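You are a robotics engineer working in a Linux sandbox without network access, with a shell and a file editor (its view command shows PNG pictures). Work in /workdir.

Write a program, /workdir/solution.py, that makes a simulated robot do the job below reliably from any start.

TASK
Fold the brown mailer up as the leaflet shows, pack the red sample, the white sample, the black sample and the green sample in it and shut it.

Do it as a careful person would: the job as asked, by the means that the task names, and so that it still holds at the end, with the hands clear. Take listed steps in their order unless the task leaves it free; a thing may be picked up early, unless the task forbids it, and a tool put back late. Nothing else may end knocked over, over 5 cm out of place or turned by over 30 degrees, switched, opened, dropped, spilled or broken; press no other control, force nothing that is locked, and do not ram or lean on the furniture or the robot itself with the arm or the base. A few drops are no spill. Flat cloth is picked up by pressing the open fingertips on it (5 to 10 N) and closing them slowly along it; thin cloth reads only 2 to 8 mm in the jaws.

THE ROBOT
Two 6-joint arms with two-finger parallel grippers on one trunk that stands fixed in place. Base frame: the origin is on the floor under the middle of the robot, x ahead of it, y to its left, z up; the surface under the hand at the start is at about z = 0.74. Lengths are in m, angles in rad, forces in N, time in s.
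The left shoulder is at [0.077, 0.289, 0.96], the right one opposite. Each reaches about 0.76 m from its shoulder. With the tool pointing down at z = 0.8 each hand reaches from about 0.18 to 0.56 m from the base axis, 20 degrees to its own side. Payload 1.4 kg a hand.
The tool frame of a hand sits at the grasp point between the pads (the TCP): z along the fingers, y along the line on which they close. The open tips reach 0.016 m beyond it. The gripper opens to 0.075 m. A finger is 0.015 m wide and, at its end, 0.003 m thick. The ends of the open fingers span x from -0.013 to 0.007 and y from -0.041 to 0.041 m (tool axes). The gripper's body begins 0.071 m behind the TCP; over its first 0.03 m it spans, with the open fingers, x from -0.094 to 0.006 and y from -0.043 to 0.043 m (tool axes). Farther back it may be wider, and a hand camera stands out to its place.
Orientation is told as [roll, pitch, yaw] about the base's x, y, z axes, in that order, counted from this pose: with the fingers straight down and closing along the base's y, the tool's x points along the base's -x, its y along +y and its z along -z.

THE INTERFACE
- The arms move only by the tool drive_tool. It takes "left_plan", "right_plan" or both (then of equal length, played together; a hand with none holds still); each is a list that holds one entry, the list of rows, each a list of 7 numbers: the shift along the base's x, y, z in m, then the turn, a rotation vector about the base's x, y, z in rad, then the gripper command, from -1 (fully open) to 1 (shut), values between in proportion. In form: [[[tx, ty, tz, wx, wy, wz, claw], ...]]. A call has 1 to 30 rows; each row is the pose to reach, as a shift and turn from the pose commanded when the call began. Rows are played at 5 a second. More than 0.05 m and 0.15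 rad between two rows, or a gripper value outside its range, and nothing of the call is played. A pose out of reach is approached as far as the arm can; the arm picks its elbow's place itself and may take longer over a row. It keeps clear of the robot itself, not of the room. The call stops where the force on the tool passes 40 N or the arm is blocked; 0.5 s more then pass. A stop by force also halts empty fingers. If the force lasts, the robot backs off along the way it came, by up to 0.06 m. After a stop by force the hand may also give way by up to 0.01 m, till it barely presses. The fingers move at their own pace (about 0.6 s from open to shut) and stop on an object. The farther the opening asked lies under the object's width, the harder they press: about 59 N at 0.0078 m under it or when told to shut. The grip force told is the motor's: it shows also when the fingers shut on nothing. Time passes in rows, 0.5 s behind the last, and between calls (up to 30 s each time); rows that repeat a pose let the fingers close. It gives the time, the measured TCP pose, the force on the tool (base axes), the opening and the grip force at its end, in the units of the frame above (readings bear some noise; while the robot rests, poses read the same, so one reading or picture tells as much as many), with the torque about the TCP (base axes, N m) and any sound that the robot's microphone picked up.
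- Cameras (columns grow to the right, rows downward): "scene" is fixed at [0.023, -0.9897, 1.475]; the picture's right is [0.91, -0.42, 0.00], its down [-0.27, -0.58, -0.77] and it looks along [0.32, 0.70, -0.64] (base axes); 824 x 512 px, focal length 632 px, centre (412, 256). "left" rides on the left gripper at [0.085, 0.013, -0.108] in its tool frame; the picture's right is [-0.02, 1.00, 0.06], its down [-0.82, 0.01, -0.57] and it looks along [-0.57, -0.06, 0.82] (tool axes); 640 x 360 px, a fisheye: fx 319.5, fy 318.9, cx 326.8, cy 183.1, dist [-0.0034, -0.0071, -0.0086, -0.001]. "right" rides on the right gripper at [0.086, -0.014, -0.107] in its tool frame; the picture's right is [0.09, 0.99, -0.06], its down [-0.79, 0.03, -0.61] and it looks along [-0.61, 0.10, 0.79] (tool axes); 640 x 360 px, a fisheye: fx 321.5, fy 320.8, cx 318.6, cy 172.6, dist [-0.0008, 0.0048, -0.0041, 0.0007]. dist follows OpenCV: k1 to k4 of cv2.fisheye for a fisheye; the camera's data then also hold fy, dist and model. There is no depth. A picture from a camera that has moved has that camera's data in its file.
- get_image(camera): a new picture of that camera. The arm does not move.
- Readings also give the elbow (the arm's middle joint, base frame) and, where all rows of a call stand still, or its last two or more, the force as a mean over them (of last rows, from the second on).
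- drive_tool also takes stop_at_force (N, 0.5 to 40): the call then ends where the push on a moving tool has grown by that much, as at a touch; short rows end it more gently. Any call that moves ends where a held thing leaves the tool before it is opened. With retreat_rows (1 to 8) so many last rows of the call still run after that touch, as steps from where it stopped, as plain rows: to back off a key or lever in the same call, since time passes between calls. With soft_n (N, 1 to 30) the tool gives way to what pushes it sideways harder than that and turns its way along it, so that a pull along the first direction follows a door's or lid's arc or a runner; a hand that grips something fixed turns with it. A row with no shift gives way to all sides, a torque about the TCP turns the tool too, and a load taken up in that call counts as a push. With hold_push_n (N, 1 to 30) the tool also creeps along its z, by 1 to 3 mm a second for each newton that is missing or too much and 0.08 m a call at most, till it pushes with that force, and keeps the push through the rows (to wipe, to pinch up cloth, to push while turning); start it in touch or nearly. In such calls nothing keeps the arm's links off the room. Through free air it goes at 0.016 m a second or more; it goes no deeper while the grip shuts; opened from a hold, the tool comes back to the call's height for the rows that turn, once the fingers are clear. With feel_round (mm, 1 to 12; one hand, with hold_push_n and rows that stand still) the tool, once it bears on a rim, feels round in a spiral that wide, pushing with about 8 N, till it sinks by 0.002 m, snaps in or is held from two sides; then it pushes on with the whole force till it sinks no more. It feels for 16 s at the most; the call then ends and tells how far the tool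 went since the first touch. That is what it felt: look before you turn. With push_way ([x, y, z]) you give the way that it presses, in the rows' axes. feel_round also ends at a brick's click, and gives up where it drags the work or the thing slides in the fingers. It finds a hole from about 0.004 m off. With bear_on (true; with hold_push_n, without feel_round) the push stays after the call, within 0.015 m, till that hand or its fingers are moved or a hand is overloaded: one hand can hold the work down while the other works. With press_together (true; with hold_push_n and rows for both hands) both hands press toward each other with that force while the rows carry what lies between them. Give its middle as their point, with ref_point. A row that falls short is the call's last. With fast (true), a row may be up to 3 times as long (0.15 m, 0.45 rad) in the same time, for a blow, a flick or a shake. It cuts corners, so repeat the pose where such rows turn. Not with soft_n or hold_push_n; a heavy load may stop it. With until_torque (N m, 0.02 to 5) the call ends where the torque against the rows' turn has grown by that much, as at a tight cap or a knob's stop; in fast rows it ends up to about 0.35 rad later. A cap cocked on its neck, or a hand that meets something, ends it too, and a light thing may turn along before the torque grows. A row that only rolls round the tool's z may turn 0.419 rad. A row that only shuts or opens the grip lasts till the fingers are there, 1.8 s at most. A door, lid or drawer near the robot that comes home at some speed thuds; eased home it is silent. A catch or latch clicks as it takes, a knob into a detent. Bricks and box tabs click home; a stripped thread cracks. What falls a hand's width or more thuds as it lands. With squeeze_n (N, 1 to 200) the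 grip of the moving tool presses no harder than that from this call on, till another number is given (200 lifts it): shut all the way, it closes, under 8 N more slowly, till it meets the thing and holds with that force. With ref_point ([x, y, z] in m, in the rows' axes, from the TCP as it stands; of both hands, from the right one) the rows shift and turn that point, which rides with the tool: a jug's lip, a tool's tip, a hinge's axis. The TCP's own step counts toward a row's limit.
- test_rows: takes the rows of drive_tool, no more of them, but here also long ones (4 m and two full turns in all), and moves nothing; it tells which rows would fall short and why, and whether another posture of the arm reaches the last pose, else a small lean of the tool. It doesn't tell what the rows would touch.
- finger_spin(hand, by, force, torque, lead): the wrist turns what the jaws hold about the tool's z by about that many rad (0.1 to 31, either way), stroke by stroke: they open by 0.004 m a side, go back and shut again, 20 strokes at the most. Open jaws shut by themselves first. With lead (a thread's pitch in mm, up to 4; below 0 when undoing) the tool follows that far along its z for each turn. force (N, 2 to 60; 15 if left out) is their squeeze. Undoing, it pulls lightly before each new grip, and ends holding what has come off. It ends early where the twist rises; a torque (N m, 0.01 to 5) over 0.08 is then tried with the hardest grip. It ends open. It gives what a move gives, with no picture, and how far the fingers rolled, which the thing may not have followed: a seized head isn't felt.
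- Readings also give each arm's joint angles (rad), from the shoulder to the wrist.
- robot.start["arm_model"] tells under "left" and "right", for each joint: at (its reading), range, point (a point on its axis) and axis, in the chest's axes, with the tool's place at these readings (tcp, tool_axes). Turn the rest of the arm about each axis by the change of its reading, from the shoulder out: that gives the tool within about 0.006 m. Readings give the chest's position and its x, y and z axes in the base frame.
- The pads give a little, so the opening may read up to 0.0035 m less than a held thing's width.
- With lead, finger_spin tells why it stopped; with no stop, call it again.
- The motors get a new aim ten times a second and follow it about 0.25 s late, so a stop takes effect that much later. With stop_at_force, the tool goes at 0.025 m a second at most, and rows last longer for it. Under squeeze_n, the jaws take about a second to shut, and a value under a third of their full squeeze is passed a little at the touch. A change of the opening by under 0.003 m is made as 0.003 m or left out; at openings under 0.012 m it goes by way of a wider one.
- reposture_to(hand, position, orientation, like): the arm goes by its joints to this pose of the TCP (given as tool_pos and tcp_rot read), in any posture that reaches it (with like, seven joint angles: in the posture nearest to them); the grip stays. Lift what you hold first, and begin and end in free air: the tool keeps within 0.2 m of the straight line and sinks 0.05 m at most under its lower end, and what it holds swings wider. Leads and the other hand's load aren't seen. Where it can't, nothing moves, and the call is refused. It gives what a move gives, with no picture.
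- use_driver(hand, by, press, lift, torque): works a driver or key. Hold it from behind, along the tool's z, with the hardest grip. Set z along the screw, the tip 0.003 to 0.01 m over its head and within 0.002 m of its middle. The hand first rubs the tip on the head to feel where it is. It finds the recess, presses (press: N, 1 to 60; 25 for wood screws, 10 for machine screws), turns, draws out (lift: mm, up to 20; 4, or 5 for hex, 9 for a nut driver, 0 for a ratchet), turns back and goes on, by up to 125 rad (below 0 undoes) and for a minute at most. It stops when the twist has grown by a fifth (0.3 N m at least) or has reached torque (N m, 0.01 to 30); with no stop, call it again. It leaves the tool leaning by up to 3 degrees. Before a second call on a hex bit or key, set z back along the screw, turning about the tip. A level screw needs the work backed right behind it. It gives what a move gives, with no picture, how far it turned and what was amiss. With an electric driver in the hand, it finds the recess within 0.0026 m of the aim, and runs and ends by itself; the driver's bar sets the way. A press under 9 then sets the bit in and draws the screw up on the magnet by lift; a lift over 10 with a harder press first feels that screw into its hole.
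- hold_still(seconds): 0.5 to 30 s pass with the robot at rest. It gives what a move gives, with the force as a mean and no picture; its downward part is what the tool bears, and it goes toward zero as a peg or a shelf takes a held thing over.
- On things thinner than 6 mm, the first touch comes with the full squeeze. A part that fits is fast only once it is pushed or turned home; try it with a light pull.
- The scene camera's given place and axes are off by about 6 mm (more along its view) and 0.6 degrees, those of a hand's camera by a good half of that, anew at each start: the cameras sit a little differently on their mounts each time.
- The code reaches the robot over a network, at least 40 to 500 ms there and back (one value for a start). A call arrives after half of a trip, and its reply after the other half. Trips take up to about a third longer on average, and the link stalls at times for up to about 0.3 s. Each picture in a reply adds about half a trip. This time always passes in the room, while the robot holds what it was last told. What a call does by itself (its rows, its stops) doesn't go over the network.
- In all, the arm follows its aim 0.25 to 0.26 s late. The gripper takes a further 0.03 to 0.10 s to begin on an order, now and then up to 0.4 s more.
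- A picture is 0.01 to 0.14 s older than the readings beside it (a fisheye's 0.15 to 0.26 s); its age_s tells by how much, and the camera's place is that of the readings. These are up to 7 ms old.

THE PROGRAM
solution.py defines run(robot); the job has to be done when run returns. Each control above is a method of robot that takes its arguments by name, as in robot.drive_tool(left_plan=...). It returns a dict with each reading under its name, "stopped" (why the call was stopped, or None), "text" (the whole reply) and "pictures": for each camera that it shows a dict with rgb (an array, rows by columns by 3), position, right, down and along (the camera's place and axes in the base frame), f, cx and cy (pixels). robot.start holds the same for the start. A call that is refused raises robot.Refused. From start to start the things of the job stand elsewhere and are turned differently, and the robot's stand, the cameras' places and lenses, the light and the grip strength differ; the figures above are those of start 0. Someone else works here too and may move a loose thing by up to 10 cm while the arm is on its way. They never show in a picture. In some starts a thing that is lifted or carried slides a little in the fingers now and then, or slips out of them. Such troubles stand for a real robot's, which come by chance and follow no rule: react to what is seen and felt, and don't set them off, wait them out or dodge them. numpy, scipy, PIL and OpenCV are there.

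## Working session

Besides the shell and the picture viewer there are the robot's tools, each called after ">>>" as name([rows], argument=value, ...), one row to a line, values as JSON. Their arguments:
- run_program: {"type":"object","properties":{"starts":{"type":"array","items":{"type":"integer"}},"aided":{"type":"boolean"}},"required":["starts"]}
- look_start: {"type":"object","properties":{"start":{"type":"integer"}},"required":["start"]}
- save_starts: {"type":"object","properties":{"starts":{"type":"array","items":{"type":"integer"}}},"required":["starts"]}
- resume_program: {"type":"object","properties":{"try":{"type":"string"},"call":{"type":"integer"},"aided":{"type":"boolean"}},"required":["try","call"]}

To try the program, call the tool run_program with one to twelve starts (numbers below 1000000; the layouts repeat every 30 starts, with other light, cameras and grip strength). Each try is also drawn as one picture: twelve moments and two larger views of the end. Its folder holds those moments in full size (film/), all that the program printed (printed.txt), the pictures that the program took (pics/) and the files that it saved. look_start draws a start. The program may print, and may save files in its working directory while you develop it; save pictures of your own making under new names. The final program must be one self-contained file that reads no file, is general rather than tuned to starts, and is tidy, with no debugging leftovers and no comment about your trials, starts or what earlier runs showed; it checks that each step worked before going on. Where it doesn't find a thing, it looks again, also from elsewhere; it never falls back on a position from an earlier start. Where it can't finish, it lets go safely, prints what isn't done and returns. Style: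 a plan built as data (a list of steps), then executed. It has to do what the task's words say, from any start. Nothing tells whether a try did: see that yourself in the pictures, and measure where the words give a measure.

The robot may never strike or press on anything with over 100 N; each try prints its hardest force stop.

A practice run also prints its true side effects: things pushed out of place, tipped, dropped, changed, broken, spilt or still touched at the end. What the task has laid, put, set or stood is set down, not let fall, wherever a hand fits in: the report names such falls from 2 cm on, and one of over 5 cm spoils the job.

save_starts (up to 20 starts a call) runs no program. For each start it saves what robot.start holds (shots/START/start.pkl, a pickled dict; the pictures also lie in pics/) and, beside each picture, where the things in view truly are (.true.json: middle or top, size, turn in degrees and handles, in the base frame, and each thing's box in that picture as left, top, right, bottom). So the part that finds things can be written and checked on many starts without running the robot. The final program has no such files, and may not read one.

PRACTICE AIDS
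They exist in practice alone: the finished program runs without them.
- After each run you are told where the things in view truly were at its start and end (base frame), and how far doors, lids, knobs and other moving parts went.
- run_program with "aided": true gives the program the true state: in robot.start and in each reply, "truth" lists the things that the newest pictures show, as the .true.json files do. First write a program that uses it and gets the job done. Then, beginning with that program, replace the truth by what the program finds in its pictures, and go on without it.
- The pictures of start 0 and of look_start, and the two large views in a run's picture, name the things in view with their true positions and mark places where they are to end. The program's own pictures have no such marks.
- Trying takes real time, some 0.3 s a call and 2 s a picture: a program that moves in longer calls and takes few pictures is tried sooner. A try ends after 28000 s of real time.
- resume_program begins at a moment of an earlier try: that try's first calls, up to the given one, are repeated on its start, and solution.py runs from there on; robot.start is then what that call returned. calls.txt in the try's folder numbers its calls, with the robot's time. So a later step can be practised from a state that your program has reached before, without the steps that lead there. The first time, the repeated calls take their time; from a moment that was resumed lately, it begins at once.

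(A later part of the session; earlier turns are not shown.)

>>> run_program(starts=[124,125,126,127,128,129,130,131,132,133,134,135], aided=true)

```text
start 124: the program ran to its end; ended at 775 s after 355 calls; force stops 0; side effects: none; picture: runs/094_start124/film.png
truly, at the start (base frame, m): brown mailer middle [0.285, 0.036, 0.732], turned -86.0 degrees; red sample middle [0.247, -0.27, 0.739], turned -11.0 degrees; brown mailer inside top [0.289, 0.037, 0.733], turned -86.0 degrees; white sample middle [0.402, -0.172, 0.739], turned -16.0 degrees; black sample middle [0.559, 0.238, 0.739], turned -161.0 degrees; green sample middle [0.372, 0.416, 0.739], turned -46.0 degrees; brown mailer right outer wall middle [0.293, -0.098, 0.732], turned to 0.0 degrees (shut 90.0, open 0.0); brown mailer right wall top middle [0.295, -0.133, 0.732], turned to 0.0 degrees (shut 90.0, open 0.0); brown mailer right back ear middle [0.387, -0.086, 0.732], turned to 0.0 degrees (shut 90.0, open 0.0); brown mailer right inner wall middle [0.297, -0.167, 0.732], turned to 0.0 degrees (shut 90.0, open 0.0); brown mailer right front ear middle [0.199, -0.098, 0.732], turned to -0.0 degrees (shut 90.0, open 0.0); brown mailer back wall middle [0.38, 0.042, 0.732], turned to -0.0 degrees (shut 90.0, open 0.0); brown mailer left outer wall middle [0.276, 0.171, 0.732], turned to 0.0 degrees (shut 90.0, open 0.0); brown mailer left wall top middle [0.274, 0.206, 0.732], turned to 0.0 degrees (shut 90.0, open 0.0); brown mailer left back ear middle [0.371, 0.171, 0.732], turned to 0.0 degrees (shut 90.0, open 0.0); brown mailer right lid wing middle [0.482, -0.067, 0.732], turned to 0.0 degrees (shut 90.0, open 0.0)
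truly, at the end (base frame, m): brown mailer left wall top middle [0.384, 0.1, 0.795], turned to 87.6 degrees (shut 90.0, open 0.0); brown mailer right wall top middle [0.378, -0.101, 0.795], turned to 89.2 degrees (shut 90.0, open 0.0); brown mailer left lid wing middle [0.384, 0.091, 0.769], turned to 91.7 degrees (shut 90.0, open 0.0); brown mailer right lid wing middle [0.378, -0.092, 0.769], turned to 91.8 degrees (shut 90.0, open 0.0); brown mailer left outer wall middle [0.384, 0.103, 0.764], turned to 89.6 degrees (shut 90.0, open 0.0); brown mailer left inner wall middle [0.384, 0.096, 0.764], turned to 91.7 degrees (shut 90.0, open 0.0); brown mailer right outer wall middle [0.378, -0.104, 0.764], turned to 89.6 degrees (shut 90.0, open 0.0); brown mailer right inner wall middle [0.378, -0.097, 0.764], turned to 90.2 degrees (shut 90.0, open 0.0); brown mailer lid middle [0.381, -0.001, 0.793], turned to 90.9 degrees (shut 90.0, open 0.0); brown mailer front wall middle [0.316, 0.001, 0.763], turned to 89.2 degrees (shut 90.0, open 0.0); brown mailer tuck flap middle [0.319, 0.001, 0.762], turned to 88.7 degrees (shut 90.0, open 0.0); brown mailer back wall middle [0.444, -0.003, 0.764], turned to 91.2 degrees (shut 90.0, open 0.0); leaflet middle [0.637, -0.32, 0.863], turned -84.0 degrees
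truly, parts that move: brown mailer right outer wall turns from 90 (shut) to 0 (open) degrees: 0 at the start, 0 to 90.3 on the way, 89.6 at the end; brown mailer right wall top turns from 90 (shut) to 0 (open) degrees: 0 at the start, 0 to 97.6 on the way, 89.2 at the end; brown mailer right back ear turns from 90 (shut) to 0 (open) degrees: 0 at the start, 0 to 90.6 on the way, 89.6 at the end; brown mailer right inner wall turns from 90 (shut) to 0 (open) degrees: 0 at the start, 0 to 110.1 on the way, 90.2 at the end; brown mailer right front ear turns from 90 (shut) to 0 (open) degrees: -0 at the start, -0 to 91.3 on the way, 89.6 at the end; brown mailer back wall turns from 90 (shut) to 0 (open) degrees: -0 at the start, -0 to 91.2 on the way, 91.2 at the end; brown mailer left outer wall turns from 90 (shut) to 0 (open) degrees: 0 at the start, 0 to 90.4 on the way, 89.6 at the end; brown mailer left wall top turns from 90 (shut) to 0 (open) degrees: 0 at the start, 0 to 97.9 on the way, 87.6 at the end
The mailer is folded, packed and shut.

start 125: the program ran to its end; ended at 750 s after 333 calls; force stops 0; side effects: none; picture: runs/094_start125/film.png
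truly, at the start (base frame, m): brown mailer middle [0.434, 0.006, 0.748], turned -89.0 degrees; red sample middle [0.486, -0.273, 0.756], turned -174.0 degrees; brown mailer inside top [0.438, 0.006, 0.75], turned -89.0 degrees; white sample middle [0.35, -0.249, 0.756], turned 127.0 degrees; black sample middle [0.426, 0.309, 0.756], turned -63.0 degrees; green sample middle [0.547, 0.349, 0.756], turned 161.0 degrees; brown mailer right front ear middle [0.342, -0.124, 0.748], turned to -0.0 degrees (shut 90.0, open 0.0); brown mailer left front ear middle [0.338, 0.133, 0.748], turned to -0.0 degrees (shut 90.0, open 0.0); brown mailer right outer wall middle [0.436, -0.129, 0.748], turned to 0.0 degrees (shut 90.0, open 0.0); brown mailer right wall top middle [0.436, -0.164, 0.748], turned to 0.0 degrees (shut 90.0, open 0.0); brown mailer left outer wall middle [0.432, 0.141, 0.748], turned to 0.0 degrees (shut 90.0, open 0.0); brown mailer front wall middle [0.339, 0.005, 0.748], turned to 0.0 degrees (shut 90.0, open 0.0); brown mailer left wall top middle [0.431, 0.176, 0.748], turned to 0.0 degrees (shut 90.0, open 0.0); brown mailer right inner wall middle [0.437, -0.198, 0.748], turned to 0.0 degrees (shut 90.0, open 0.0); brown mailer left inner wall middle [0.431, 0.21, 0.748], turned to 0.0 degrees (shut 90.0, open 0.0); brown mailer right back ear middle [0.53, -0.121, 0.748], turned to 0.0 degrees (shut 90.0, open 0.0)
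truly, at the end (base frame, m): brown mailer left wall top middle [0.383, 0.096, 0.811], turned to 89.6 degrees (shut 90.0, open 0.0); brown mailer right wall top middle [0.384, -0.105, 0.811], turned to 90.8 degrees (shut 90.0, open 0.0); brown mailer left lid wing middle [0.383, 0.087, 0.786], turned to 91.8 degrees (shut 90.0, open 0.0); brown mailer right lid wing middle [0.384, -0.095, 0.786], turned to 92.8 degrees (shut 90.0, open 0.0); brown mailer left outer wall middle [0.383, 0.099, 0.78], turned to 89.6 degrees (shut 90.0, open 0.0); brown mailer right outer wall middle [0.384, -0.108, 0.78], turned to 89.6 degrees (shut 90.0, open 0.0); brown mailer left inner wall middle [0.383, 0.092, 0.78], turned to 89.8 degrees (shut 90.0, open 0.0); brown mailer right inner wall middle [0.384, -0.101, 0.78], turned to 88.6 degrees (shut 90.0, open 0.0); brown mailer lid middle [0.384, -0.004, 0.809], turned to 91.0 degrees (shut 90.0, open 0.0); brown mailer front wall middle [0.319, -0.005, 0.78], turned to 89.2 degrees (shut 90.0, open 0.0); brown mailer tuck flap middle [0.322, -0.005, 0.779], turned to 88.6 degrees (shut 90.0, open 0.0); brown mailer back wall middle [0.447, -0.004, 0.78], turned to 91.1 degrees (shut 90.0, open 0.0); white spirit bottle middle [0.42, 0.53, 0.87], turned 30.0 degrees
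truly, parts that move: brown mailer right front ear turns from 90 (shut) to 0 (open) degrees: -0 at the start, -0 to 90.8 on the way, 89.6 at the end; brown mailer left front ear turns from 90 (shut) to 0 (open) degrees: -0 at the start, -0 to 91.1 on the way, 89.6 at the end; brown mailer right outer wall turns from 90 (shut) to 0 (open) degrees: 0 at the start, 0 to 90.3 on the way, 89.6 at the end; brown mailer right wall top turns from 90 (shut) to 0 (open) degrees: 0 at the start, 0 to 97.8 on the way, 90.8 at the end; brown mailer left outer wall turns from 90 (shut) to 0 (open) degrees: 0 at the start, 0 to 90.4 on the way, 89.6 at the end; brown mailer front wall turns from 90 (shut) to 0 (open) degrees: 0 at the start, 0 to 91.9 on the way, 89.2 at the end; brown mailer left wall top turns from 90 (shut) to 0 (open) degrees: 0 at the start, 0 to 97.8 on the way, 89.6 at the end; brown mailer right inner wall turns from 90 (shut) to 0 (open) degrees: 0 at the start, 0 to 109.2 on the way, 88.6 at the end
The mailer is folded, packed and shut.

start 126: the program ran to its end; ended at 761 s after 365 calls; force stops 0; side effects: none; picture: runs/094_start126/film.png
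truly, at the start (base frame, m): brown mailer middle [0.343, -0.074, 0.74], turned -100.0 degrees; red sample middle [0.365, -0.45, 0.747], turned -106.0 degrees; brown mailer inside top [0.347, -0.075, 0.741], turned -100.0 degrees; white sample middle [0.547, 0.08, 0.747], turned -42.0 degrees; black sample middle [0.444, -0.386, 0.747], turned 100.0 degrees; green sample middle [0.434, 0.243, 0.747], turned -175.0 degrees; brown mailer right wall top middle [0.314, -0.242, 0.74], turned to 0.0 degrees (shut 90.0, open 0.0); brown mailer right inner wall middle [0.309, -0.276, 0.74], turned to 0.0 degrees (shut 90.0, open 0.0); brown mailer right outer wall middle [0.32, -0.207, 0.74], turned to 0.0 degrees (shut 90.0, open 0.0); brown mailer right back ear middle [0.414, -0.217, 0.74], turned to 0.0 degrees (shut 90.0, open 0.0); brown mailer right front ear middle [0.228, -0.185, 0.74], turned to -0.0 degrees (shut 90.0, open 0.0); brown mailer right lid wing middle [0.512, -0.221, 0.74], turned to 0.0 degrees (shut 90.0, open 0.0); brown mailer back wall middle [0.437, -0.091, 0.74], turned to -0.0 degrees (shut 90.0, open 0.0); brown mailer front wall middle [0.249, -0.058, 0.74], turned to 0.0 degrees (shut 90.0, open 0.0); brown mailer lid middle [0.53, -0.106, 0.74], turned to -0.0 degrees (shut 90.0, open 0.0); brown mailer left inner wall middle [0.378, 0.127, 0.74], turned to 0.0 degrees (shut 90.0, open 0.0)
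truly, at the end (base frame, m): brown mailer left wall top middle [0.384, 0.098, 0.803], turned to 90.1 degrees (shut 90.0, open 0.0); brown mailer right wall top middle [0.385, -0.102, 0.803], turned to 87.1 degrees (shut 90.0, open 0.0); brown mailer left lid wing middle [0.384, 0.089, 0.777], turned to 91.3 degrees (shut 90.0, open 0.0); brown mailer right lid wing middle [0.385, -0.094, 0.777], turned to 91.3 degrees (shut 90.0, open 0.0); brown mailer left outer wall middle [0.384, 0.101, 0.772], turned to 89.6 degrees (shut 90.0, open 0.0); brown mailer right outer wall middle [0.385, -0.106, 0.772], turned to 89.6 degrees (shut 90.0, open 0.0); brown mailer left inner wall middle [0.384, 0.094, 0.772], turned to 89.3 degrees (shut 90.0, open 0.0); brown mailer right inner wall middle [0.385, -0.099, 0.772], turned to 92.2 degrees (shut 90.0, open 0.0); brown mailer lid middle [0.385, -0.002, 0.8], turned to 90.9 degrees (shut 90.0, open 0.0); brown mailer front wall middle [0.32, -0.002, 0.771], turned to 89.2 degrees (shut 90.0, open 0.0); brown mailer tuck flap middle [0.323, -0.002, 0.77], turned to 88.7 degrees (shut 90.0, open 0.0); brown mailer back wall middle [0.448, -0.002, 0.771], turned to 91.2 degrees (shut 90.0, open 0.0)
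truly, parts that move: brown mailer right wall top turns from 90 (shut) to 0 (open) degrees: 0 at the start, 0 to 97.8 on the way, 87.1 at the end; brown mailer right inner wall turns from 90 (shut) to 0 (open) degrees: 0 at the start, 0 to 109.9 on the way, 92.2 at the end; brown mailer right outer wall turns from 90 (shut) to 0 (open) degrees: 0 at the start, 0 to 90.4 on the way, 89.6 at the end; brown mailer right back ear turns from 90 (shut) to 0 (open) degrees: 0 at the start, 0 to 90.5 on the way, 89.6 at the end; brown mailer right front ear turns from 90 (shut) to 0 (open) degrees: -0 at the start, -0 to 91 on the way, 89.6 at the end; brown mailer right lid wing turns from 90 (shut) to 0 (open) degrees: 0 at the start, 0 to 172 on the way, 91.3 at the end; brown mailer back wall turns from 90 (shut) to 0 (open) degrees: -0 at the start, -0 to 91.2 on the way, 91.2 at the end; brown mailer front wall turns from 90 (shut) to 0 (open) degrees: 0 at the start, 0 to 92.1 on the way, 89.2 at the end
pack the red sample: the red sample is not in the fingers
The mailer is folded, packed and shut.

start 127: the program ran to its end; ended at 799 s after 379 calls; force stops 0; side effects: none; picture: runs/094_start127/film.png
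truly, at the start (base frame, m): brown mailer middle [0.419, -0.027, 0.746], turned 30.0 degrees; red sample middle [0.522, 0.308, 0.754], turned 15.0 degrees; brown mailer inside top [0.417, -0.023, 0.748], turned 30.0 degrees; white sample middle [0.377, -0.329, 0.754], turned -123.0 degrees; black sample middle [0.479, -0.343, 0.754], turned 32.0 degrees; green sample middle [0.321, 0.362, 0.754], turned 27.0 degrees; brown mailer left outer wall middle [0.302, -0.094, 0.746], turned to 0.0 degrees (shut 90.0, open 0.0); brown mailer left wall top middle [0.272, -0.111, 0.746], turned to 0.0 degrees (shut 90.0, open 0.0); brown mailer left inner wall middle [0.242, -0.129, 0.746], turned to 0.0 degrees (shut 90.0, open 0.0); brown mailer left front ear middle [0.355, -0.173, 0.746], turned to -0.0 degrees (shut 90.0, open 0.0); brown mailer left back ear middle [0.261, -0.009, 0.746], turned to 0.0 degrees (shut 90.0, open 0.0); brown mailer front wall middle [0.467, -0.109, 0.746], turned to 0.0 degrees (shut 90.0, open 0.0); brown mailer lid middle [0.325, 0.137, 0.746], turned to -0.0 degrees (shut 90.0, open 0.0); brown mailer tuck flap middle [0.28, 0.216, 0.746], turned to -0.0 degrees (shut 90.0, open 0.0); brown mailer back wall middle [0.371, 0.056, 0.746], turned to -0.0 degrees (shut 90.0, open 0.0); brown mailer left lid wing middle [0.224, 0.081, 0.746], turned to 0.0 degrees (shut 90.0, open 0.0)
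truly, at the end (base frame, m): brown mailer left wall top middle [0.387, 0.1, 0.809], turned to 88.9 degrees (shut 90.0, open 0.0); brown mailer right wall top middle [0.387, -0.1, 0.809], turned to 89.7 degrees (shut 90.0, open 0.0); brown mailer left lid wing middle [0.387, 0.091, 0.783], turned to 91.9 degrees (shut 90.0, open 0.0); brown mailer right lid wing middle [0.387, -0.092, 0.783], turned to 90.9 degrees (shut 90.0, open 0.0); brown mailer left outer wall middle [0.387, 0.104, 0.778], turned to 89.6 degrees (shut 90.0, open 0.0); brown mailer left inner wall middle [0.387, 0.096, 0.778], turned to 90.4 degrees (shut 90.0, open 0.0); brown mailer right outer wall middle [0.387, -0.103, 0.778], turned to 89.6 degrees (shut 90.0, open 0.0); brown mailer right inner wall middle [0.387, -0.096, 0.778], turned to 89.7 degrees (shut 90.0, open 0.0); brown mailer lid middle [0.387, 0.0, 0.807], turned to 90.9 degrees (shut 90.0, open 0.0); brown mailer front wall middle [0.322, 0.0, 0.778], turned to 89.2 degrees (shut 90.0, open 0.0); brown mailer tuck flap middle [0.326, 0.0, 0.777], turned to 88.7 degrees (shut 90.0, open 0.0); brown mailer back wall middle [0.45, 0.0, 0.778], turned to 91.2 degrees (shut 90.0, open 0.0)
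truly, parts that move: brown mailer left outer wall turns from 90 (shut) to 0 (open) degrees: 0 at the start, 0 to 90.4 on the way, 89.6 at the end; brown mailer left wall top turns from 90 (shut) to 0 (open) degrees: 0 at the start, 0 to 98 on the way, 88.9 at the end; brown mailer left inner wall turns from 90 (shut) to 0 (open) degrees: 0 at the start, 0 to 108.4 on the way, 90.4 at the end; brown mailer left front ear turns from 90 (shut) to 0 (open) degrees: -0 at the start, -0 to 91.6 on the way, 89.6 at the end; brown mailer left back ear turns from 90 (shut) to 0 (open) degrees: 0 at the start, 0 to 91.1 on the way, 89.6 at the end; brown mailer front wall turns from 90 (shut) to 0 (open) degrees: 0 at the start, 0 to 92 on the way, 89.2 at the end; brown mailer lid turns from 90 (shut) to 0 (open) degrees: -0 at the start, -1 to 90.9 on the way, 90.9 at the end; brown mailer tuck flap turns from 90 (shut) to 0 (open) degrees: -0 at the start, -0.3 to 111 on the way, 88.7 at the end
The mailer is folded, packed and shut.

start 128: the program ran to its end; ended at 778 s after 356 calls; force stops 0; side effects: none; picture: runs/094_start128/film.png
truly, at the start (base frame, m): brown mailer middle [0.391, -0.007, 0.748], turned -92.0 degrees; red sample middle [0.28, 0.346, 0.756], turned 0.0 degrees; brown mailer inside top [0.395, -0.007, 0.75], turned -92.0 degrees; white sample middle [0.41, -0.377, 0.756], turned -148.0 degrees; black sample middle [0.283, -0.264, 0.756], turned 177.0 degrees; green sample middle [0.507, 0.285, 0.756], turned -67.0 degrees; brown mailer left front ear middle [0.302, 0.125, 0.748], turned to -0.0 degrees (shut 90.0, open 0.0); brown mailer right front ear middle [0.293, -0.132, 0.748], turned to -0.0 degrees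 (shut 90.0, open 0.0); brown mailer right outer wall middle [0.387, -0.142, 0.748], turned to 0.0 degrees (shut 90.0, open 0.0); brown mailer left outer wall middle [0.396, 0.128, 0.748], turned to 0.0 degrees (shut 90.0, open 0.0); brown mailer right wall top middle [0.386, -0.176, 0.748], turned to 0.0 degrees (shut 90.0, open 0.0); brown mailer left wall top middle [0.397, 0.163, 0.748], turned to 0.0 degrees (shut 90.0, open 0.0); brown mailer front wall middle [0.296, -0.003, 0.748], turned to 0.0 degrees (shut 90.0, open 0.0); brown mailer right inner wall middle [0.385, -0.211, 0.748], turned to 0.0 degrees (shut 90.0, open 0.0); brown mailer left inner wall middle [0.398, 0.197, 0.748], turned to 0.0 degrees (shut 90.0, open 0.0); brown mailer right back ear middle [0.481, -0.138, 0.748], turned to 0.0 degrees (shut 90.0, open 0.0)
truly, at the end (base frame, m): brown mailer right wall top middle [0.381, -0.104, 0.811], turned to 88.9 degrees (shut 90.0, open 0.0); brown mailer left wall top middle [0.384, 0.096, 0.811], turned to 89.7 degrees (shut 90.0, open 0.0); brown mailer right lid wing middle [0.381, -0.095, 0.785], turned to 91.9 degrees (shut 90.0, open 0.0); brown mailer left lid wing middle [0.384, 0.087, 0.785], turned to 92.0 degrees (shut 90.0, open 0.0); brown mailer right outer wall middle [0.381, -0.107, 0.78], turned to 89.6 degrees (shut 90.0, open 0.0); brown mailer right inner wall middle [0.381, -0.1, 0.78], turned to 90.4 degrees (shut 90.0, open 0.0); brown mailer left outer wall middle [0.385, 0.1, 0.78], turned to 89.6 degrees (shut 90.0, open 0.0); brown mailer left inner wall middle [0.384, 0.092, 0.78], turned to 89.6 degrees (shut 90.0, open 0.0); brown mailer lid middle [0.383, -0.004, 0.809], turned to 90.9 degrees (shut 90.0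, open 0.0); brown mailer front wall middle [0.318, -0.003, 0.78], turned to 89.2 degrees (shut 90.0, open 0.0); brown mailer tuck flap middle [0.321, -0.003, 0.779], turned to 88.7 degrees (shut 90.0, open 0.0); brown mailer back wall middle [0.446, -0.005, 0.78], turned to 91.2 degrees (shut 90.0, open 0.0); glue bottle middle [0.235, -0.505, 0.834], turned 45.0 degrees; leaflet middle [0.619, -0.436, 0.879], turned -97.0 degrees
truly, parts that move: brown mailer left front ear turns from 90 (shut) to 0 (open) degrees: -0 at the start, -0 to 95.6 on the way, 89.6 at the end; brown mailer right front ear turns from 90 (shut) to 0 (open) degrees: -0 at the start, -0 to 90.8 on the way, 89.6 at the end; brown mailer right outer wall turns from 90 (shut) to 0 (open) degrees: 0 at the start, 0 to 90.3 on the way, 89.6 at the end; brown mailer left outer wall turns from 90 (shut) to 0 (open) degrees: 0 at the start, 0 to 90.4 on the way, 89.6 at the end; brown mailer right wall top turns from 90 (shut) to 0 (open) degrees: 0 at the start, 0 to 98.2 on the way, 88.9 at the end; brown mailer left wall top turns from 90 (shut) to 0 (open) degrees: 0 at the start, 0 to 98.7 on the way, 89.7 at the end; brown mailer front wall turns from 90 (shut) to 0 (open) degrees: 0 at the start, 0 to 91.9 on the way, 89.2 at the end; brown mailer right inner wall turns from 90 (shut) to 0 (open) degrees: 0 at the start, 0 to 109.4 on the way, 90.4 at the end
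pack the black sample: the black sample is not in the fingers
pack the green sample: the green sample is not in the fingers
The mailer is folded, packed and shut.

start 129: the program ran to its end; ended at 645 s after 257 calls; force stops 1, the hardest at 40 N; side effects: none; picture: runs/094_start129/film.png
truly, at the start (base frame, m): brown mailer middle [0.505, 0.1, 0.741], turned 120.0 degrees; red sample middle [0.451, -0.322, 0.749], turned 121.0 degrees; brown mailer inside top [0.502, 0.098, 0.743], turned 120.0 degrees; white sample middle [0.582, 0.322, 0.749], turned 9.0 degrees; black sample middle [0.428, 0.502, 0.749], turned 165.0 degrees; green sample middle [0.423, -0.209, 0.749], turned 39.0 degrees; brown mailer right back ear middle [0.36, 0.165, 0.741], turned to 0.0 degrees (shut 90.0, open 0.0); brown mailer right inner wall middle [0.405, 0.277, 0.741], turned to 0.0 degrees (shut 90.0, open 0.0); brown mailer right wall top middle [0.422, 0.248, 0.741], turned to 0.0 degrees (shut 90.0, open 0.0); brown mailer right outer wall middle [0.439, 0.217, 0.741], turned to 0.0 degrees (shut 90.0, open 0.0); brown mailer right lid wing middle [0.283, 0.106, 0.741], turned to 0.0 degrees (shut 90.0, open 0.0); brown mailer tuck flap middle [0.262, -0.038, 0.741], turned to -0.0 degrees (shut 90.0, open 0.0); brown mailer lid middle [0.341, 0.006, 0.741], turned to 0.0 degrees (shut 90.0, open 0.0); brown mailer left lid wing middle [0.396, -0.095, 0.741], turned to 0.0 degrees (shut 90.0, open 0.0); brown mailer right front ear middle [0.524, 0.258, 0.741], turned to -0.0 degrees (shut 90.0, open 0.0); brown mailer back wall middle [0.422, 0.053, 0.741], turned to -0.0 degrees (shut 90.0, open 0.0)
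truly, at the end (base frame, m): brown mailer middle [0.381, 0.03, 0.741], turned -90.0 degrees; red sample middle [0.458, -0.358, 0.749], turned 120.0 degrees; brown mailer inside top [0.385, 0.03, 0.743], turned -90.0 degrees; white sample middle [0.5, 0.421, 0.749], turned 9.0 degrees; black sample middle [0.428, 0.502, 0.749], turned 165.0 degrees; green sample middle [0.341, -0.368, 0.749], turned 39.0 degrees; brown mailer left front ear middle [0.321, 0.13, 0.783], turned to 89.8 degrees (shut 90.0, open 0.0); brown mailer left inner wall middle [0.382, 0.231, 0.756], turned to 6.5 degrees (shut 90.0, open 0.0); brown mailer right inner wall middle [0.381, -0.099, 0.823], turned to 18.5 degrees (shut 90.0, open 0.0); brown mailer left wall top middle [0.382, 0.2, 0.743], turned to 17.7 degrees (shut 90.0, open 0.0); brown mailer right wall top middle [0.381, -0.114, 0.792], turned to 49.9 degrees (shut 90.0, open 0.0); brown mailer left outer wall middle [0.381, 0.165, 0.741], turned to 0.1 degrees (shut 90.0, open 0.0); brown mailer right front ear middle [0.32, -0.071, 0.783], turned to 87.0 degrees (shut 90.0, open 0.0); brown mailer right outer wall middle [0.381, -0.094, 0.765], turned to 49.0 degrees (shut 90.0, open 0.0); brown mailer left back ear middle [0.449, 0.13, 0.783], turned to 89.6 degrees (shut 90.0, open 0.0); brown mailer front wall middle [0.298, 0.03, 0.766], turned to 51.3 degrees (shut 90.0, open 0.0)
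truly, parts that move: brown mailer right back ear turns from 90 (shut) to 0 (open) degrees: 0 at the start, 0 to 90.3 on the way, 87 at the end; brown mailer right inner wall turns from 90 (shut) to 0 (open) degrees: 0 at the start, 0 to 38.8 on the way, 18.5 at the end; brown mailer right wall top turns from 90 (shut) to 0 (open) degrees: 0 at the start, -0.1 to 89.8 on the way, 49.9 at the end; brown mailer right outer wall turns from 90 (shut) to 0 (open) degrees: 0 at the start, 0 to 90.4 on the way, 49 at the end; brown mailer right lid wing turns from 90 (shut) to 0 (open) degrees: 0 at the start, 0 to 0.1 on the way, 0 at the end; brown mailer tuck flap turns from 90 (shut) to 0 (open) degrees: -0 at the start, -0 to -0 on the way, 0 at the end; brown mailer lid turns from 90 (shut) to 0 (open) degrees: 0 at the start, -0.1 to 0 on the way, -0 at the end; brown mailer left lid wing turns from 90 (shut) to 0 (open) degrees: 0 at the start, 0 to 0 on the way, 0 at the end
stand the walls up and lock the right side: stopped in row 4 (right ha
stand the walls up and lock the right side: the right side has sprung 
stand the walls up and lock the right side: the right side has sprung 
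stand the walls up and lock the right side: the right side has sprung 
stand the walls up and lock the right side: the right side has sprung 
stand the walls up and lock the right side: the right side has sprung 
Not done: stand the walls up and lock the right side; lock the left side; set th

start 130: the program ran to its end; ended at 725 s after 326 calls; force stops 0; side effects: none; picture: runs/094_start130/film.png
truly, at the start (base frame, m): brown mailer middle [0.379, -0.068, 0.74], turned -82.0 degrees; red sample middle [0.585, -0.349, 0.747], turned -45.0 degrees; brown mailer inside top [0.383, -0.067, 0.741], turned -82.0 degrees; white sample middle [0.614, 0.158, 0.747], turned 21.0 degrees; black sample middle [0.425, -0.436, 0.747], turned -11.0 degrees; green sample middle [0.484, 0.313, 0.747], turned 55.0 degrees; brown mailer right front ear middle [0.304, -0.208, 0.74], turned to -0.0 degrees (shut 90.0, open 0.0); brown mailer left wall top middle [0.355, 0.101, 0.74], turned to 0.0 degrees (shut 90.0, open 0.0); brown mailer left outer wall middle [0.36, 0.066, 0.74], turned to 0.0 degrees (shut 90.0, open 0.0); brown mailer left inner wall middle [0.35, 0.135, 0.74], turned to 0.0 degrees (shut 90.0, open 0.0); brown mailer left front ear middle [0.267, 0.046, 0.74], turned to -0.0 degrees (shut 90.0, open 0.0); brown mailer right outer wall middle [0.398, -0.201, 0.74], turned to 0.0 degrees (shut 90.0, open 0.0); brown mailer right wall top middle [0.403, -0.236, 0.74], turned to 0.0 degrees (shut 90.0, open 0.0); brown mailer right inner wall middle [0.408, -0.27, 0.74], turned to 0.0 degrees (shut 90.0, open 0.0); brown mailer left back ear middle [0.454, 0.073, 0.74], turned to 0.0 degrees (shut 90.0, open 0.0); brown mailer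 front wall middle [0.285, -0.081, 0.74], turned to 0.0 degrees (shut 90.0, open 0.0)
truly, at the end (base frame, m): brown mailer left wall top middle [0.388, 0.099, 0.803], turned to 89.1 degrees (shut 90.0, open 0.0); brown mailer right wall top middle [0.386, -0.102, 0.803], turned to 88.7 degrees (shut 90.0, open 0.0); brown mailer left lid wing middle [0.388, 0.09, 0.777], turned to 91.6 degrees (shut 90.0, open 0.0); brown mailer right lid wing middle [0.386, -0.093, 0.777], turned to 91.7 degrees (shut 90.0, open 0.0); brown mailer left outer wall middle [0.388, 0.102, 0.771], turned to 89.6 degrees (shut 90.0, open 0.0); brown mailer right outer wall middle [0.386, -0.105, 0.771], turned to 89.6 degrees (shut 90.0, open 0.0); brown mailer left inner wall middle [0.388, 0.095, 0.772], turned to 90.3 degrees (shut 90.0, open 0.0); brown mailer right inner wall middle [0.386, -0.098, 0.772], turned to 90.7 degrees (shut 90.0, open 0.0); brown mailer lid middle [0.388, -0.002, 0.8], turned to 91.0 degrees (shut 90.0, open 0.0); brown mailer front wall middle [0.323, -0.001, 0.771], turned to 89.2 degrees (shut 90.0, open 0.0); brown mailer tuck flap middle [0.326, -0.001, 0.77], turned to 88.6 degrees (shut 90.0, open 0.0); brown mailer back wall middle [0.451, -0.002, 0.771], turned to 91.1 degrees (shut 90.0, open 0.0); glue bottle middle [0.361, 0.494, 0.826], turned -125.0 degrees
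truly, parts that move: brown mailer right front ear turns from 90 (shut) to 0 (open) degrees: -0 at the start, -0 to 91.1 on the way, 89.6 at the end; brown mailer left wall top turns from 90 (shut) to 0 (open) degrees: 0 at the start, 0 to 98.1 on the way, 89.1 at the end; brown mailer left outer wall turns from 90 (shut) to 0 (open) degrees: 0 at the start, 0 to 90.4 on the way, 89.6 at the end; brown mailer left inner wall turns from 90 (shut) to 0 (open) degrees: 0 at the start, 0 to 107.5 on the way, 90.3 at the end; brown mailer left front ear turns from 90 (shut) to 0 (open) degrees: -0 at the start, -0 to 92.2 on the way, 89.6 at the end; brown mailer right outer wall turns from 90 (shut) to 0 (open) degrees: 0 at the start, 0 to 90.4 on the way, 89.6 at the end; brown mailer right wall top turns from 90 (shut) to 0 (open) degrees: 0 at the start, 0 to 97.8 on the way, 88.7 at the end; brown mailer right inner wall turns from 90 (shut) to 0 (open) degrees: 0 at the start, 0 to 110.5 on the way, 90.7 at the end
The mailer is folded, packed and shut.

start 131: the program ran to its end; ended at 802 s after 355 calls; force stops 0; side effects: none; picture: runs/094_start131/film.png
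truly, at the start (base frame, m): brown mailer middle [0.458, -0.049, 0.746], turned -115.0 degrees; red sample middle [0.533, 0.304, 0.753], turned -83.0 degrees; brown mailer inside top [0.462, -0.051, 0.747], turned -115.0 degrees; white sample middle [0.358, -0.312, 0.753], turned -164.0 degrees; black sample middle [0.662, 0.163, 0.753], turned -17.0 degrees; green sample middle [0.546, -0.299, 0.753], turned 141.0 degrees; brown mailer right front ear middle [0.318, -0.125, 0.746], turned to -0.0 degrees (shut 90.0, open 0.0); brown mailer right outer wall middle [0.401, -0.171, 0.746], turned to 0.0 degrees (shut 90.0, open 0.0); brown mailer right wall top middle [0.386, -0.203, 0.746], turned to 0.0 degrees (shut 90.0, open 0.0); brown mailer right inner wall middle [0.371, -0.234, 0.746], turned to 0.0 degrees (shut 90.0, open 0.0); brown mailer left front ear middle [0.428, 0.107, 0.746], turned to -0.0 degrees (shut 90.0, open 0.0); brown mailer front wall middle [0.372, -0.008, 0.746], turned to 0.0 degrees (shut 90.0, open 0.0); brown mailer right back ear middle [0.489, -0.206, 0.746], turned to 0.0 degrees (shut 90.0, open 0.0); brown mailer left outer wall middle [0.516, 0.073, 0.746], turned to 0.0 degrees (shut 90.0, open 0.0); brown mailer left wall top middle [0.531, 0.104, 0.746], turned to 0.0 degrees (shut 90.0, open 0.0); brown mailer back wall middle [0.545, -0.09, 0.746], turned to -0.0 degrees (shut 90.0, open 0.0)
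truly, at the end (base frame, m): brown mailer right wall top middle [0.379, -0.096, 0.809], turned to 88.2 degrees (shut 90.0, open 0.0); brown mailer left wall top middle [0.383, 0.104, 0.809], turned to 89.5 degrees (shut 90.0, open 0.0); brown mailer right lid wing middle [0.379, -0.087, 0.783], turned to 91.9 degrees (shut 90.0, open 0.0); brown mailer left lid wing middle [0.383, 0.095, 0.783], turned to 92.1 degrees (shut 90.0, open 0.0); brown mailer right outer wall middle [0.379, -0.1, 0.778], turned to 89.6 degrees (shut 90.0, open 0.0); brown mailer left outer wall middle [0.383, 0.107, 0.778], turned to 89.6 degrees (shut 90.0, open 0.0); brown mailer right inner wall middle [0.379, -0.093, 0.778], turned to 91.2 degrees (shut 90.0, open 0.0); brown mailer left inner wall middle [0.383, 0.1, 0.778], turned to 89.8 degrees (shut 90.0, open 0.0); brown mailer lid middle [0.382, 0.004, 0.807], turned to 90.9 degrees (shut 90.0, open 0.0); brown mailer front wall middle [0.317, 0.005, 0.777], turned to 89.2 degrees (shut 90.0, open 0.0); brown mailer tuck flap middle [0.32, 0.005, 0.776], turned to 88.7 degrees (shut 90.0, open 0.0); glue bottle middle [0.597, 0.454, 0.832], turned 112.0 degrees
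truly, parts that move: brown mailer right front ear turns from 90 (shut) to 0 (open) degrees: -0 at the start, -0 to 90.3 on the way, 89.6 at the end; brown mailer right outer wall turns from 90 (shut) to 0 (open) degrees: 0 at the start, 0 to 90.4 on the way, 89.6 at the end; brown mailer right wall top turns from 90 (shut) to 0 (open) degrees: 0 at the start, 0 to 98.2 on the way, 88.2 at the end; brown mailer right inner wall turns from 90 (shut) to 0 (open) degrees: 0 at the start, 0 to 109.8 on the way, 91.2 at the end; brown mailer left front ear turns from 90 (shut) to 0 (open) degrees: -0 at the start, -0 to 96.1 on the way, 89.6 at the end; brown mailer front wall turns from 90 (shut) to 0 (open) degrees: 0 at the start, 0 to 91.7 on the way, 89.2 at the end; brown mailer right back ear turns from 90 (shut) to 0 (open) degrees: 0 at the start, 0 to 90.2 on the way, 89.6 at the end; brown mailer left outer wall turns from 90 (shut) to 0 (open) degrees: 0 at the start, 0 to 90.4 on the way, 89.6 at the end
The mailer is folded, packed and shut.

start 132: the program ran to its end; ended at 893 s after 429 calls; force stops 0; side effects: none; picture: runs/094_start132/film.png
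truly, at the start (base frame, m): brown mailer middle [0.407, 0.196, 0.741], turned -177.0 degrees; red sample middle [0.487, -0.194, 0.749], turned 51.0 degrees; brown mailer inside top [0.407, 0.192, 0.743], turned -177.0 degrees; white sample middle [0.37, 0.424, 0.749], turned -84.0 degrees; black sample middle [0.296, -0.168, 0.749], turned 29.0 degrees; green sample middle [0.489, 0.443, 0.749], turned 62.0 degrees; brown mailer right lid wing middle [0.3, 0.0, 0.741], turned to 0.0 degrees (shut 90.0, open 0.0); brown mailer right back ear middle [0.283, 0.096, 0.741], turned to 0.0 degrees (shut 90.0, open 0.0); brown mailer front wall middle [0.403, 0.291, 0.741], turned to 0.0 degrees (shut 90.0, open 0.0); brown mailer lid middle [0.416, 0.006, 0.741], turned to 0.0 degrees (shut 90.0, open 0.0); brown mailer right front ear middle [0.274, 0.284, 0.741], turned to -0.0 degrees (shut 90.0, open 0.0); brown mailer back wall middle [0.411, 0.1, 0.741], turned to -0.0 degrees (shut 90.0, open 0.0); brown mailer tuck flap middle [0.42, -0.084, 0.741], turned to -0.0 degrees (shut 90.0, open 0.0); brown mailer right outer wall middle [0.272, 0.19, 0.741], turned to -0.0 degrees (shut 90.0, open 0.0); brown mailer right wall top middle [0.237, 0.188, 0.741], turned to 0.0 degrees (shut 90.0, open 0.0); brown mailer right inner wall middle [0.203, 0.186, 0.741], turned to -0.0 degrees (shut 90.0, open 0.0)
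truly, at the end (base frame, m): brown mailer left wall top middle [0.38, 0.1, 0.804], turned to 89.4 degrees (shut 90.0, open 0.0); brown mailer right wall top middle [0.39, -0.1, 0.804], turned to 89.9 degrees (shut 90.0, open 0.0); brown mailer left lid wing middle [0.38, 0.091, 0.778], turned to 91.8 degrees (shut 90.0, open 0.0); brown mailer left outer wall middle [0.379, 0.104, 0.773], turned to 89.6 degrees (shut 90.0, open 0.0); brown mailer right lid wing middle [0.39, -0.091, 0.778], turned to 91.7 degrees (shut 90.0, open 0.0); brown mailer left inner wall middle [0.38, 0.096, 0.773], turned to 90.0 degrees (shut 90.0, open 0.0); brown mailer right outer wall middle [0.39, -0.103, 0.773], turned to 89.6 degrees (shut 90.0, open 0.0); brown mailer right inner wall middle [0.39, -0.096, 0.773], turned to 89.4 degrees (shut 90.0, open 0.0); brown mailer lid middle [0.385, 0.0, 0.802], turned to 91.0 degrees (shut 90.0, open 0.0); brown mailer front wall middle [0.32, -0.003, 0.773], turned to 89.2 degrees (shut 90.0, open 0.0); brown mailer tuck flap middle [0.323, -0.003, 0.772], turned to 88.6 degrees (shut 90.0, open 0.0); brown mailer back wall middle [0.448, 0.004, 0.773], turned to 91.1 degrees (shut 90.0, open 0.0); white spirit bottle middle [0.439, -0.428, 0.863], turned -147.0 degrees; leaflet middle [0.67, -0.368, 0.872], turned -86.0 degrees
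truly, parts that move: brown mailer right lid wing turns from 90 (shut) to 0 (open) degrees: 0 at the start, 0 to 172 on the way, 91.7 at the end; brown mailer right back ear turns from 90 (shut) to 0 (open) degrees: 0 at the start, 0 to 90.7 on the way, 89.6 at the end; brown mailer front wall turns from 90 (shut) to 0 (open) degrees: 0 at the start, 0 to 92.1 on the way, 89.2 at the end; brown mailer lid turns from 90 (shut) to 0 (open) degrees: 0 at the start, -1.3 to 91 on the way, 91 at the end; brown mailer right front ear turns from 90 (shut) to 0 (open) degrees: -0 at the start, -0 to 91 on the way, 89.6 at the end; brown mailer back wall turns from 90 (shut) to 0 (open) degrees: -0 at the start, -0 to 91.2 on the way, 91.1 at the end; brown mailer tuck flap turns from 90 (shut) to 0 (open) degrees: -0 at the start, -0 to 112.8 on the way, 88.6 at the end; brown mailer right outer wall turns from 90 (shut) to 0 (open) degrees: -0 at the start, -0 to 90.4 on the way, 89.6 at the end
slide the mailer between the hands: the blank does not follow the fing
The mailer is folded, packed and shut.

start 133: the program ran to its end; ended at 707 s after 333 calls; force stops 0; side effects: none; picture: runs/094_start133/film.png
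truly, at the start (base frame, m): brown mailer middle [0.447, -0.005, 0.736], turned -65.0 degrees; red sample middle [0.551, 0.313, 0.744], turned -170.0 degrees; brown mailer inside top [0.451, -0.003, 0.738], turned -65.0 degrees; white sample middle [0.372, 0.326, 0.744], turned 93.0 degrees; black sample middle [0.528, -0.313, 0.744], turned 147.0 degrees; green sample middle [0.433, -0.364, 0.744], turned 55.0 degrees; brown mailer right front ear middle [0.415, -0.161, 0.736], turned to -0.0 degrees (shut 90.0, open 0.0); brown mailer front wall middle [0.361, -0.044, 0.736], turned to 0.0 degrees (shut 90.0, open 0.0); brown mailer right outer wall middle [0.503, -0.127, 0.736], turned to 0.0 degrees (shut 90.0, open 0.0); brown mailer right wall top middle [0.518, -0.159, 0.736], turned to 0.0 degrees (shut 90.0, open 0.0); brown mailer right inner wall middle [0.532, -0.19, 0.736], turned to 0.0 degrees (shut 90.0, open 0.0); brown mailer left front ear middle [0.308, 0.073, 0.736], turned to -0.0 degrees (shut 90.0, open 0.0); brown mailer left wall top middle [0.377, 0.15, 0.736], turned to 0.0 degrees (shut 90.0, open 0.0); brown mailer left inner wall middle [0.363, 0.181, 0.736], turned to 0.0 degrees (shut 90.0, open 0.0); brown mailer left outer wall middle [0.391, 0.118, 0.736], turned to 0.0 degrees (shut 90.0, open 0.0); brown mailer right back ear middle [0.586, -0.082, 0.736], turned to 0.0 degrees (shut 90.0, open 0.0)
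truly, at the end (base frame, m): brown mailer left wall top middle [0.383, 0.098, 0.8], turned to 89.4 degrees (shut 90.0, open 0.0); brown mailer right wall top middle [0.385, -0.103, 0.8], turned to 88.7 degrees (shut 90.0, open 0.0); brown mailer left lid wing middle [0.383, 0.089, 0.774], turned to 91.7 degrees (shut 90.0, open 0.0); brown mailer right lid wing middle [0.384, -0.094, 0.774], turned to 91.6 degrees (shut 90.0, open 0.0); brown mailer left outer wall middle [0.383, 0.101, 0.768], turned to 89.6 degrees (shut 90.0, open 0.0); brown mailer right outer wall middle [0.385, -0.106, 0.768], turned to 89.6 degrees (shut 90.0, open 0.0); brown mailer left inner wall middle [0.383, 0.094, 0.769], turned to 89.9 degrees (shut 90.0, open 0.0); brown mailer right inner wall middle [0.385, -0.099, 0.769], turned to 90.7 degrees (shut 90.0, open 0.0); brown mailer lid middle [0.384, -0.002, 0.797], turned to 90.9 degrees (shut 90.0, open 0.0); brown mailer front wall middle [0.319, -0.003, 0.768], turned to 89.2 degrees (shut 90.0, open 0.0); brown mailer tuck flap middle [0.322, -0.003, 0.767], turned to 88.7 degrees (shut 90.0, open 0.0); brown mailer back wall middle [0.447, -0.002, 0.768], turned to 91.2 degrees (shut 90.0, open 0.0); white spirit bottle middle [0.354, 0.516, 0.858], turned 0.0 degrees
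truly, parts that move: brown mailer right front ear turns from 90 (shut) to 0 (open) degrees: -0 at the start, -0 to 90.6 on the way, 89.6 at the end; brown mailer front wall turns from 90 (shut) to 0 (open) degrees: 0 at the start, 0 to 90.8 on the way, 89.2 at the end; brown mailer right outer wall turns from 90 (shut) to 0 (open) degrees: 0 at the start, 0 to 90.4 on the way, 89.6 at the end; brown mailer right wall top turns from 90 (shut) to 0 (open) degrees: 0 at the start, 0 to 97.7 on the way, 88.7 at the end; brown mailer right inner wall turns from 90 (shut) to 0 (open) degrees: 0 at the start, 0 to 109.8 on the way, 90.7 at the end; brown mailer left front ear turns from 90 (shut) to 0 (open) degrees: -0 at the start, -0 to 94.1 on the way, 89.6 at the end; brown mailer left wall top turns from 90 (shut) to 0 (open) degrees: 0 at the start, 0 to 97.9 on the way, 89.4 at the end; brown mailer left inner wall turns from 90 (shut) to 0 (open) degrees: 0 at the start, 0 to 105.4 on the way, 89.9 at the end
The mailer is folded, packed and shut.

start 134: the program ran to its end; ended at 939 s after 440 calls; force stops 0; side effects: none; picture: runs/094_start134/film.png
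truly, at the start (base frame, m): brown mailer middle [0.29, 0.071, 0.739], turned -95.0 degrees; red sample middle [0.384, 0.421, 0.746], turned -54.0 degrees; brown mailer inside top [0.294, 0.071, 0.74], turned -95.0 degrees; white sample middle [0.257, -0.21, 0.746], turned -96.0 degrees; black sample middle [0.365, -0.186, 0.746], turned -16.0 degrees; green sample middle [0.433, 0.299, 0.746], turned -67.0 degrees; brown mailer right outer wall middle [0.277, -0.063, 0.739], turned to 0.0 degrees (shut 90.0, open 0.0); brown mailer right wall top middle [0.274, -0.098, 0.739], turned to 0.0 degrees (shut 90.0, open 0.0); brown mailer right inner wall middle [0.271, -0.132, 0.739], turned to 0.0 degrees (shut 90.0, open 0.0); brown mailer right front ear middle [0.184, -0.048, 0.739], turned to -0.0 degrees (shut 90.0, open 0.0); brown mailer right back ear middle [0.372, -0.066, 0.739], turned to 0.0 degrees (shut 90.0, open 0.0); brown mailer left wall top middle [0.305, 0.24, 0.739], turned to 0.0 degrees (shut 90.0, open 0.0); brown mailer left outer wall middle [0.302, 0.206, 0.739], turned to 0.0 degrees (shut 90.0, open 0.0); brown mailer left inner wall middle [0.308, 0.275, 0.739], turned to 0.0 degrees (shut 90.0, open 0.0); brown mailer left back ear middle [0.395, 0.191, 0.739], turned to 0.0 degrees (shut 90.0, open 0.0); brown mailer front wall middle [0.195, 0.08, 0.739], turned to 0.0 degrees (shut 90.0, open 0.0)
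truly, at the end (base frame, m): brown mailer left wall top middle [0.375, 0.095, 0.802], turned to 88.1 degrees (shut 90.0, open 0.0); brown mailer right wall top middle [0.37, -0.105, 0.802], turned to 85.4 degrees (shut 90.0, open 0.0); brown mailer left lid wing middle [0.374, 0.086, 0.776], turned to 92.0 degrees (shut 90.0, open 0.0); brown mailer right lid wing middle [0.37, -0.097, 0.776], turned to 91.6 degrees (shut 90.0, open 0.0); brown mailer left outer wall middle [0.375, 0.098, 0.771], turned to 89.6 degrees (shut 90.0, open 0.0); brown mailer left inner wall middle [0.374, 0.091, 0.771], turned to 91.2 degrees (shut 90.0, open 0.0); brown mailer right outer wall middle [0.37, -0.109, 0.771], turned to 89.6 degrees (shut 90.0, open 0.0); brown mailer right inner wall middle [0.37, -0.102, 0.771], turned to 93.9 degrees (shut 90.0, open 0.0); brown mailer lid middle [0.373, -0.005, 0.8], turned to 90.9 degrees (shut 90.0, open 0.0); brown mailer front wall middle [0.308, -0.004, 0.77], turned to 89.2 degrees (shut 90.0, open 0.0); brown mailer tuck flap middle [0.311, -0.004, 0.769], turned to 88.7 degrees (shut 90.0, open 0.0); brown mailer back wall middle [0.436, -0.007, 0.771], turned to 91.2 degrees (shut 90.0, open 0.0); leaflet middle [0.594, -0.38, 0.87], turned -97.0 degrees
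truly, parts that move: brown mailer right outer wall turns from 90 (shut) to 0 (open) degrees: 0 at the start, 0 to 90.3 on the way, 89.6 at the end; brown mailer right wall top turns from 90 (shut) to 0 (open) degrees: 0 at the start, -0.1 to 98 on the way, 85.4 at the end; brown mailer right inner wall turns from 90 (shut) to 0 (open) degrees: 0 at the start, 0 to 110.2 on the way, 93.9 at the end; brown mailer right front ear turns from 90 (shut) to 0 (open) degrees: -0 at the start, -0 to 90.4 on the way, 89.6 at the end; brown mailer right back ear turns from 90 (shut) to 0 (open) degrees: 0 at the start, 0 to 90.3 on the way, 89.6 at the end; brown mailer left wall top turns from 90 (shut) to 0 (open) degrees: 0 at the start, 0 to 98 on the way, 88.1 at the end; brown mailer left outer wall turns from 90 (shut) to 0 (open) degrees: 0 at the start, 0 to 90.4 on the way, 89.6 at the end; brown mailer left inner wall turns from 90 (shut) to 0 (open) degrees: 0 at the start, 0 to 108.3 on the way, 91.2 at the end
pack the red sample: the red sample is not in the fingers
set the box straight for shutting: the box does not follow the hand
The mailer is folded, packed and shut.

start 135: the program ran to its end; ended at 433 s after 202 calls; force stops 0; side effects: none; picture: runs/094_start135/film.png
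truly, at the start (base frame, m): brown mailer middle [0.282, -0.006, 0.75], turned -98.0 degrees; red sample middle [0.395, -0.234, 0.757], turned 172.0 degrees; brown mailer inside top [0.286, -0.006, 0.751], turned -98.0 degrees; white sample middle [0.403, -0.384, 0.757], turned -145.0 degrees; black sample middle [0.498, 0.257, 0.757], turned -149.0 degrees; green sample middle [0.252, 0.331, 0.757], turned 80.0 degrees; white spirit bottle middle [0.307, -0.596, 0.871], turned -115.0 degrees; brown mailer left outer wall middle [0.301, 0.128, 0.75], turned to 0.0 degrees (shut 90.0, open 0.0); brown mailer left wall top middle [0.305, 0.163, 0.75], turned to 0.0 degrees (shut 90.0, open 0.0); brown mailer left inner wall middle [0.31, 0.197, 0.75], turned to 0.0 degrees (shut 90.0, open 0.0); brown mailer left back ear middle [0.393, 0.109, 0.75], turned to 0.0 degrees (shut 90.0, open 0.0); brown mailer left front ear middle [0.206, 0.134, 0.75], turned to -0.0 degrees (shut 90.0, open 0.0); brown mailer back wall middle [0.377, -0.019, 0.75], turned to -0.0 degrees (shut 90.0, open 0.0); brown mailer front wall middle [0.188, 0.007, 0.75], turned to 0.0 degrees (shut 90.0, open 0.0); brown mailer left lid wing middle [0.487, 0.083, 0.75], turned to 0.0 degrees (shut 90.0, open 0.0); brown mailer lid middle [0.47, -0.031, 0.75], turned to -0.0 degrees (shut 90.0, open 0.0)
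truly, at the end (base frame, m): brown mailer middle [0.393, 0.012, 0.75], turned -94.0 degrees; red sample middle [0.281, -0.371, 0.757], turned -108.0 degrees; brown mailer inside top [0.397, 0.012, 0.751], turned -94.0 degrees; white sample middle [0.403, -0.384, 0.757], turned -145.0 degrees; black sample middle [0.498, 0.257, 0.757], turned -149.0 degrees; green sample middle [0.252, 0.331, 0.757], turned 80.0 degrees; brown mailer left front ear middle [0.306, 0.119, 0.778], turned to 89.9 degrees (shut 90.0, open 0.0); brown mailer right inner wall middle [0.378, -0.188, 0.764], turned to 6.5 degrees (shut 90.0, open 0.0); brown mailer left inner wall middle [0.408, 0.213, 0.764], turned to 7.0 degrees (shut 90.0, open 0.0); brown mailer right front ear middle [0.289, -0.108, 0.754], turned to 8.2 degrees (shut 90.0, open 0.0); brown mailer right wall top middle [0.38, -0.157, 0.751], turned to 17.1 degrees (shut 90.0, open 0.0); brown mailer left wall top middle [0.405, 0.182, 0.751], turned to 15.8 degrees (shut 90.0, open 0.0); brown mailer left outer wall middle [0.403, 0.147, 0.75], turned to 0.0 degrees (shut 90.0, open 0.0); brown mailer right outer wall middle [0.382, -0.122, 0.75], turned to 0.0 degrees (shut 90.0, open 0.0); glue bottle middle [0.246, 0.543, 0.836], turned 126.0 degrees; brown mailer front wall middle [0.298, 0.02, 0.75], turned to 0.0 degrees (shut 90.0, open 0.0)
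truly, parts that move: brown mailer left outer wall turns from 90 (shut) to 0 (open) degrees: 0 at the start, 0 to 0.1 on the way, 0 at the end; brown mailer left wall top turns from 90 (shut) to 0 (open) degrees: 0 at the start, 0 to 39.1 on the way, 15.8 at the end; brown mailer left inner wall turns from 90 (shut) to 0 (open) degrees: 0 at the start, 0 to 23.6 on the way, 7 at the end; brown mailer left back ear turns from 90 (shut) to 0 (open) degrees: 0 at the start, 0 to 90.6 on the way, 80.4 at the end; brown mailer left front ear turns from 90 (shut) to 0 (open) degrees: -0 at the start, -0 to 91.2 on the way, 89.9 at the end; brown mailer back wall turns from 90 (shut) to 0 (open) degrees: -0 at the start, -0 to -0 on the way, -0 at the end; brown mailer front wall turns from 90 (shut) to 0 (open) degrees: 0 at the start, 0 to 0 on the way, 0 at the end; brown mailer left lid wing turns from 90 (shut) to 0 (open) degrees: 0 at the start, 0 to 0 on the way, 0 at the end
fold the right back ear: it does not look done
stand the walls up and lock the right side: the front ear is not in th
stand the walls up and lock the right side: the front ear is not in th
stand the walls up and lock the right side: the front ear is not in th
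stand the walls up and lock the right side: the front ear is not in th
stand the walls up and lock the right side: the front ear is not in th
stand the walls up and lock the right side: the front ear is not in th
Not done: stand the walls up and lock the right side; lock the left side; set th
```

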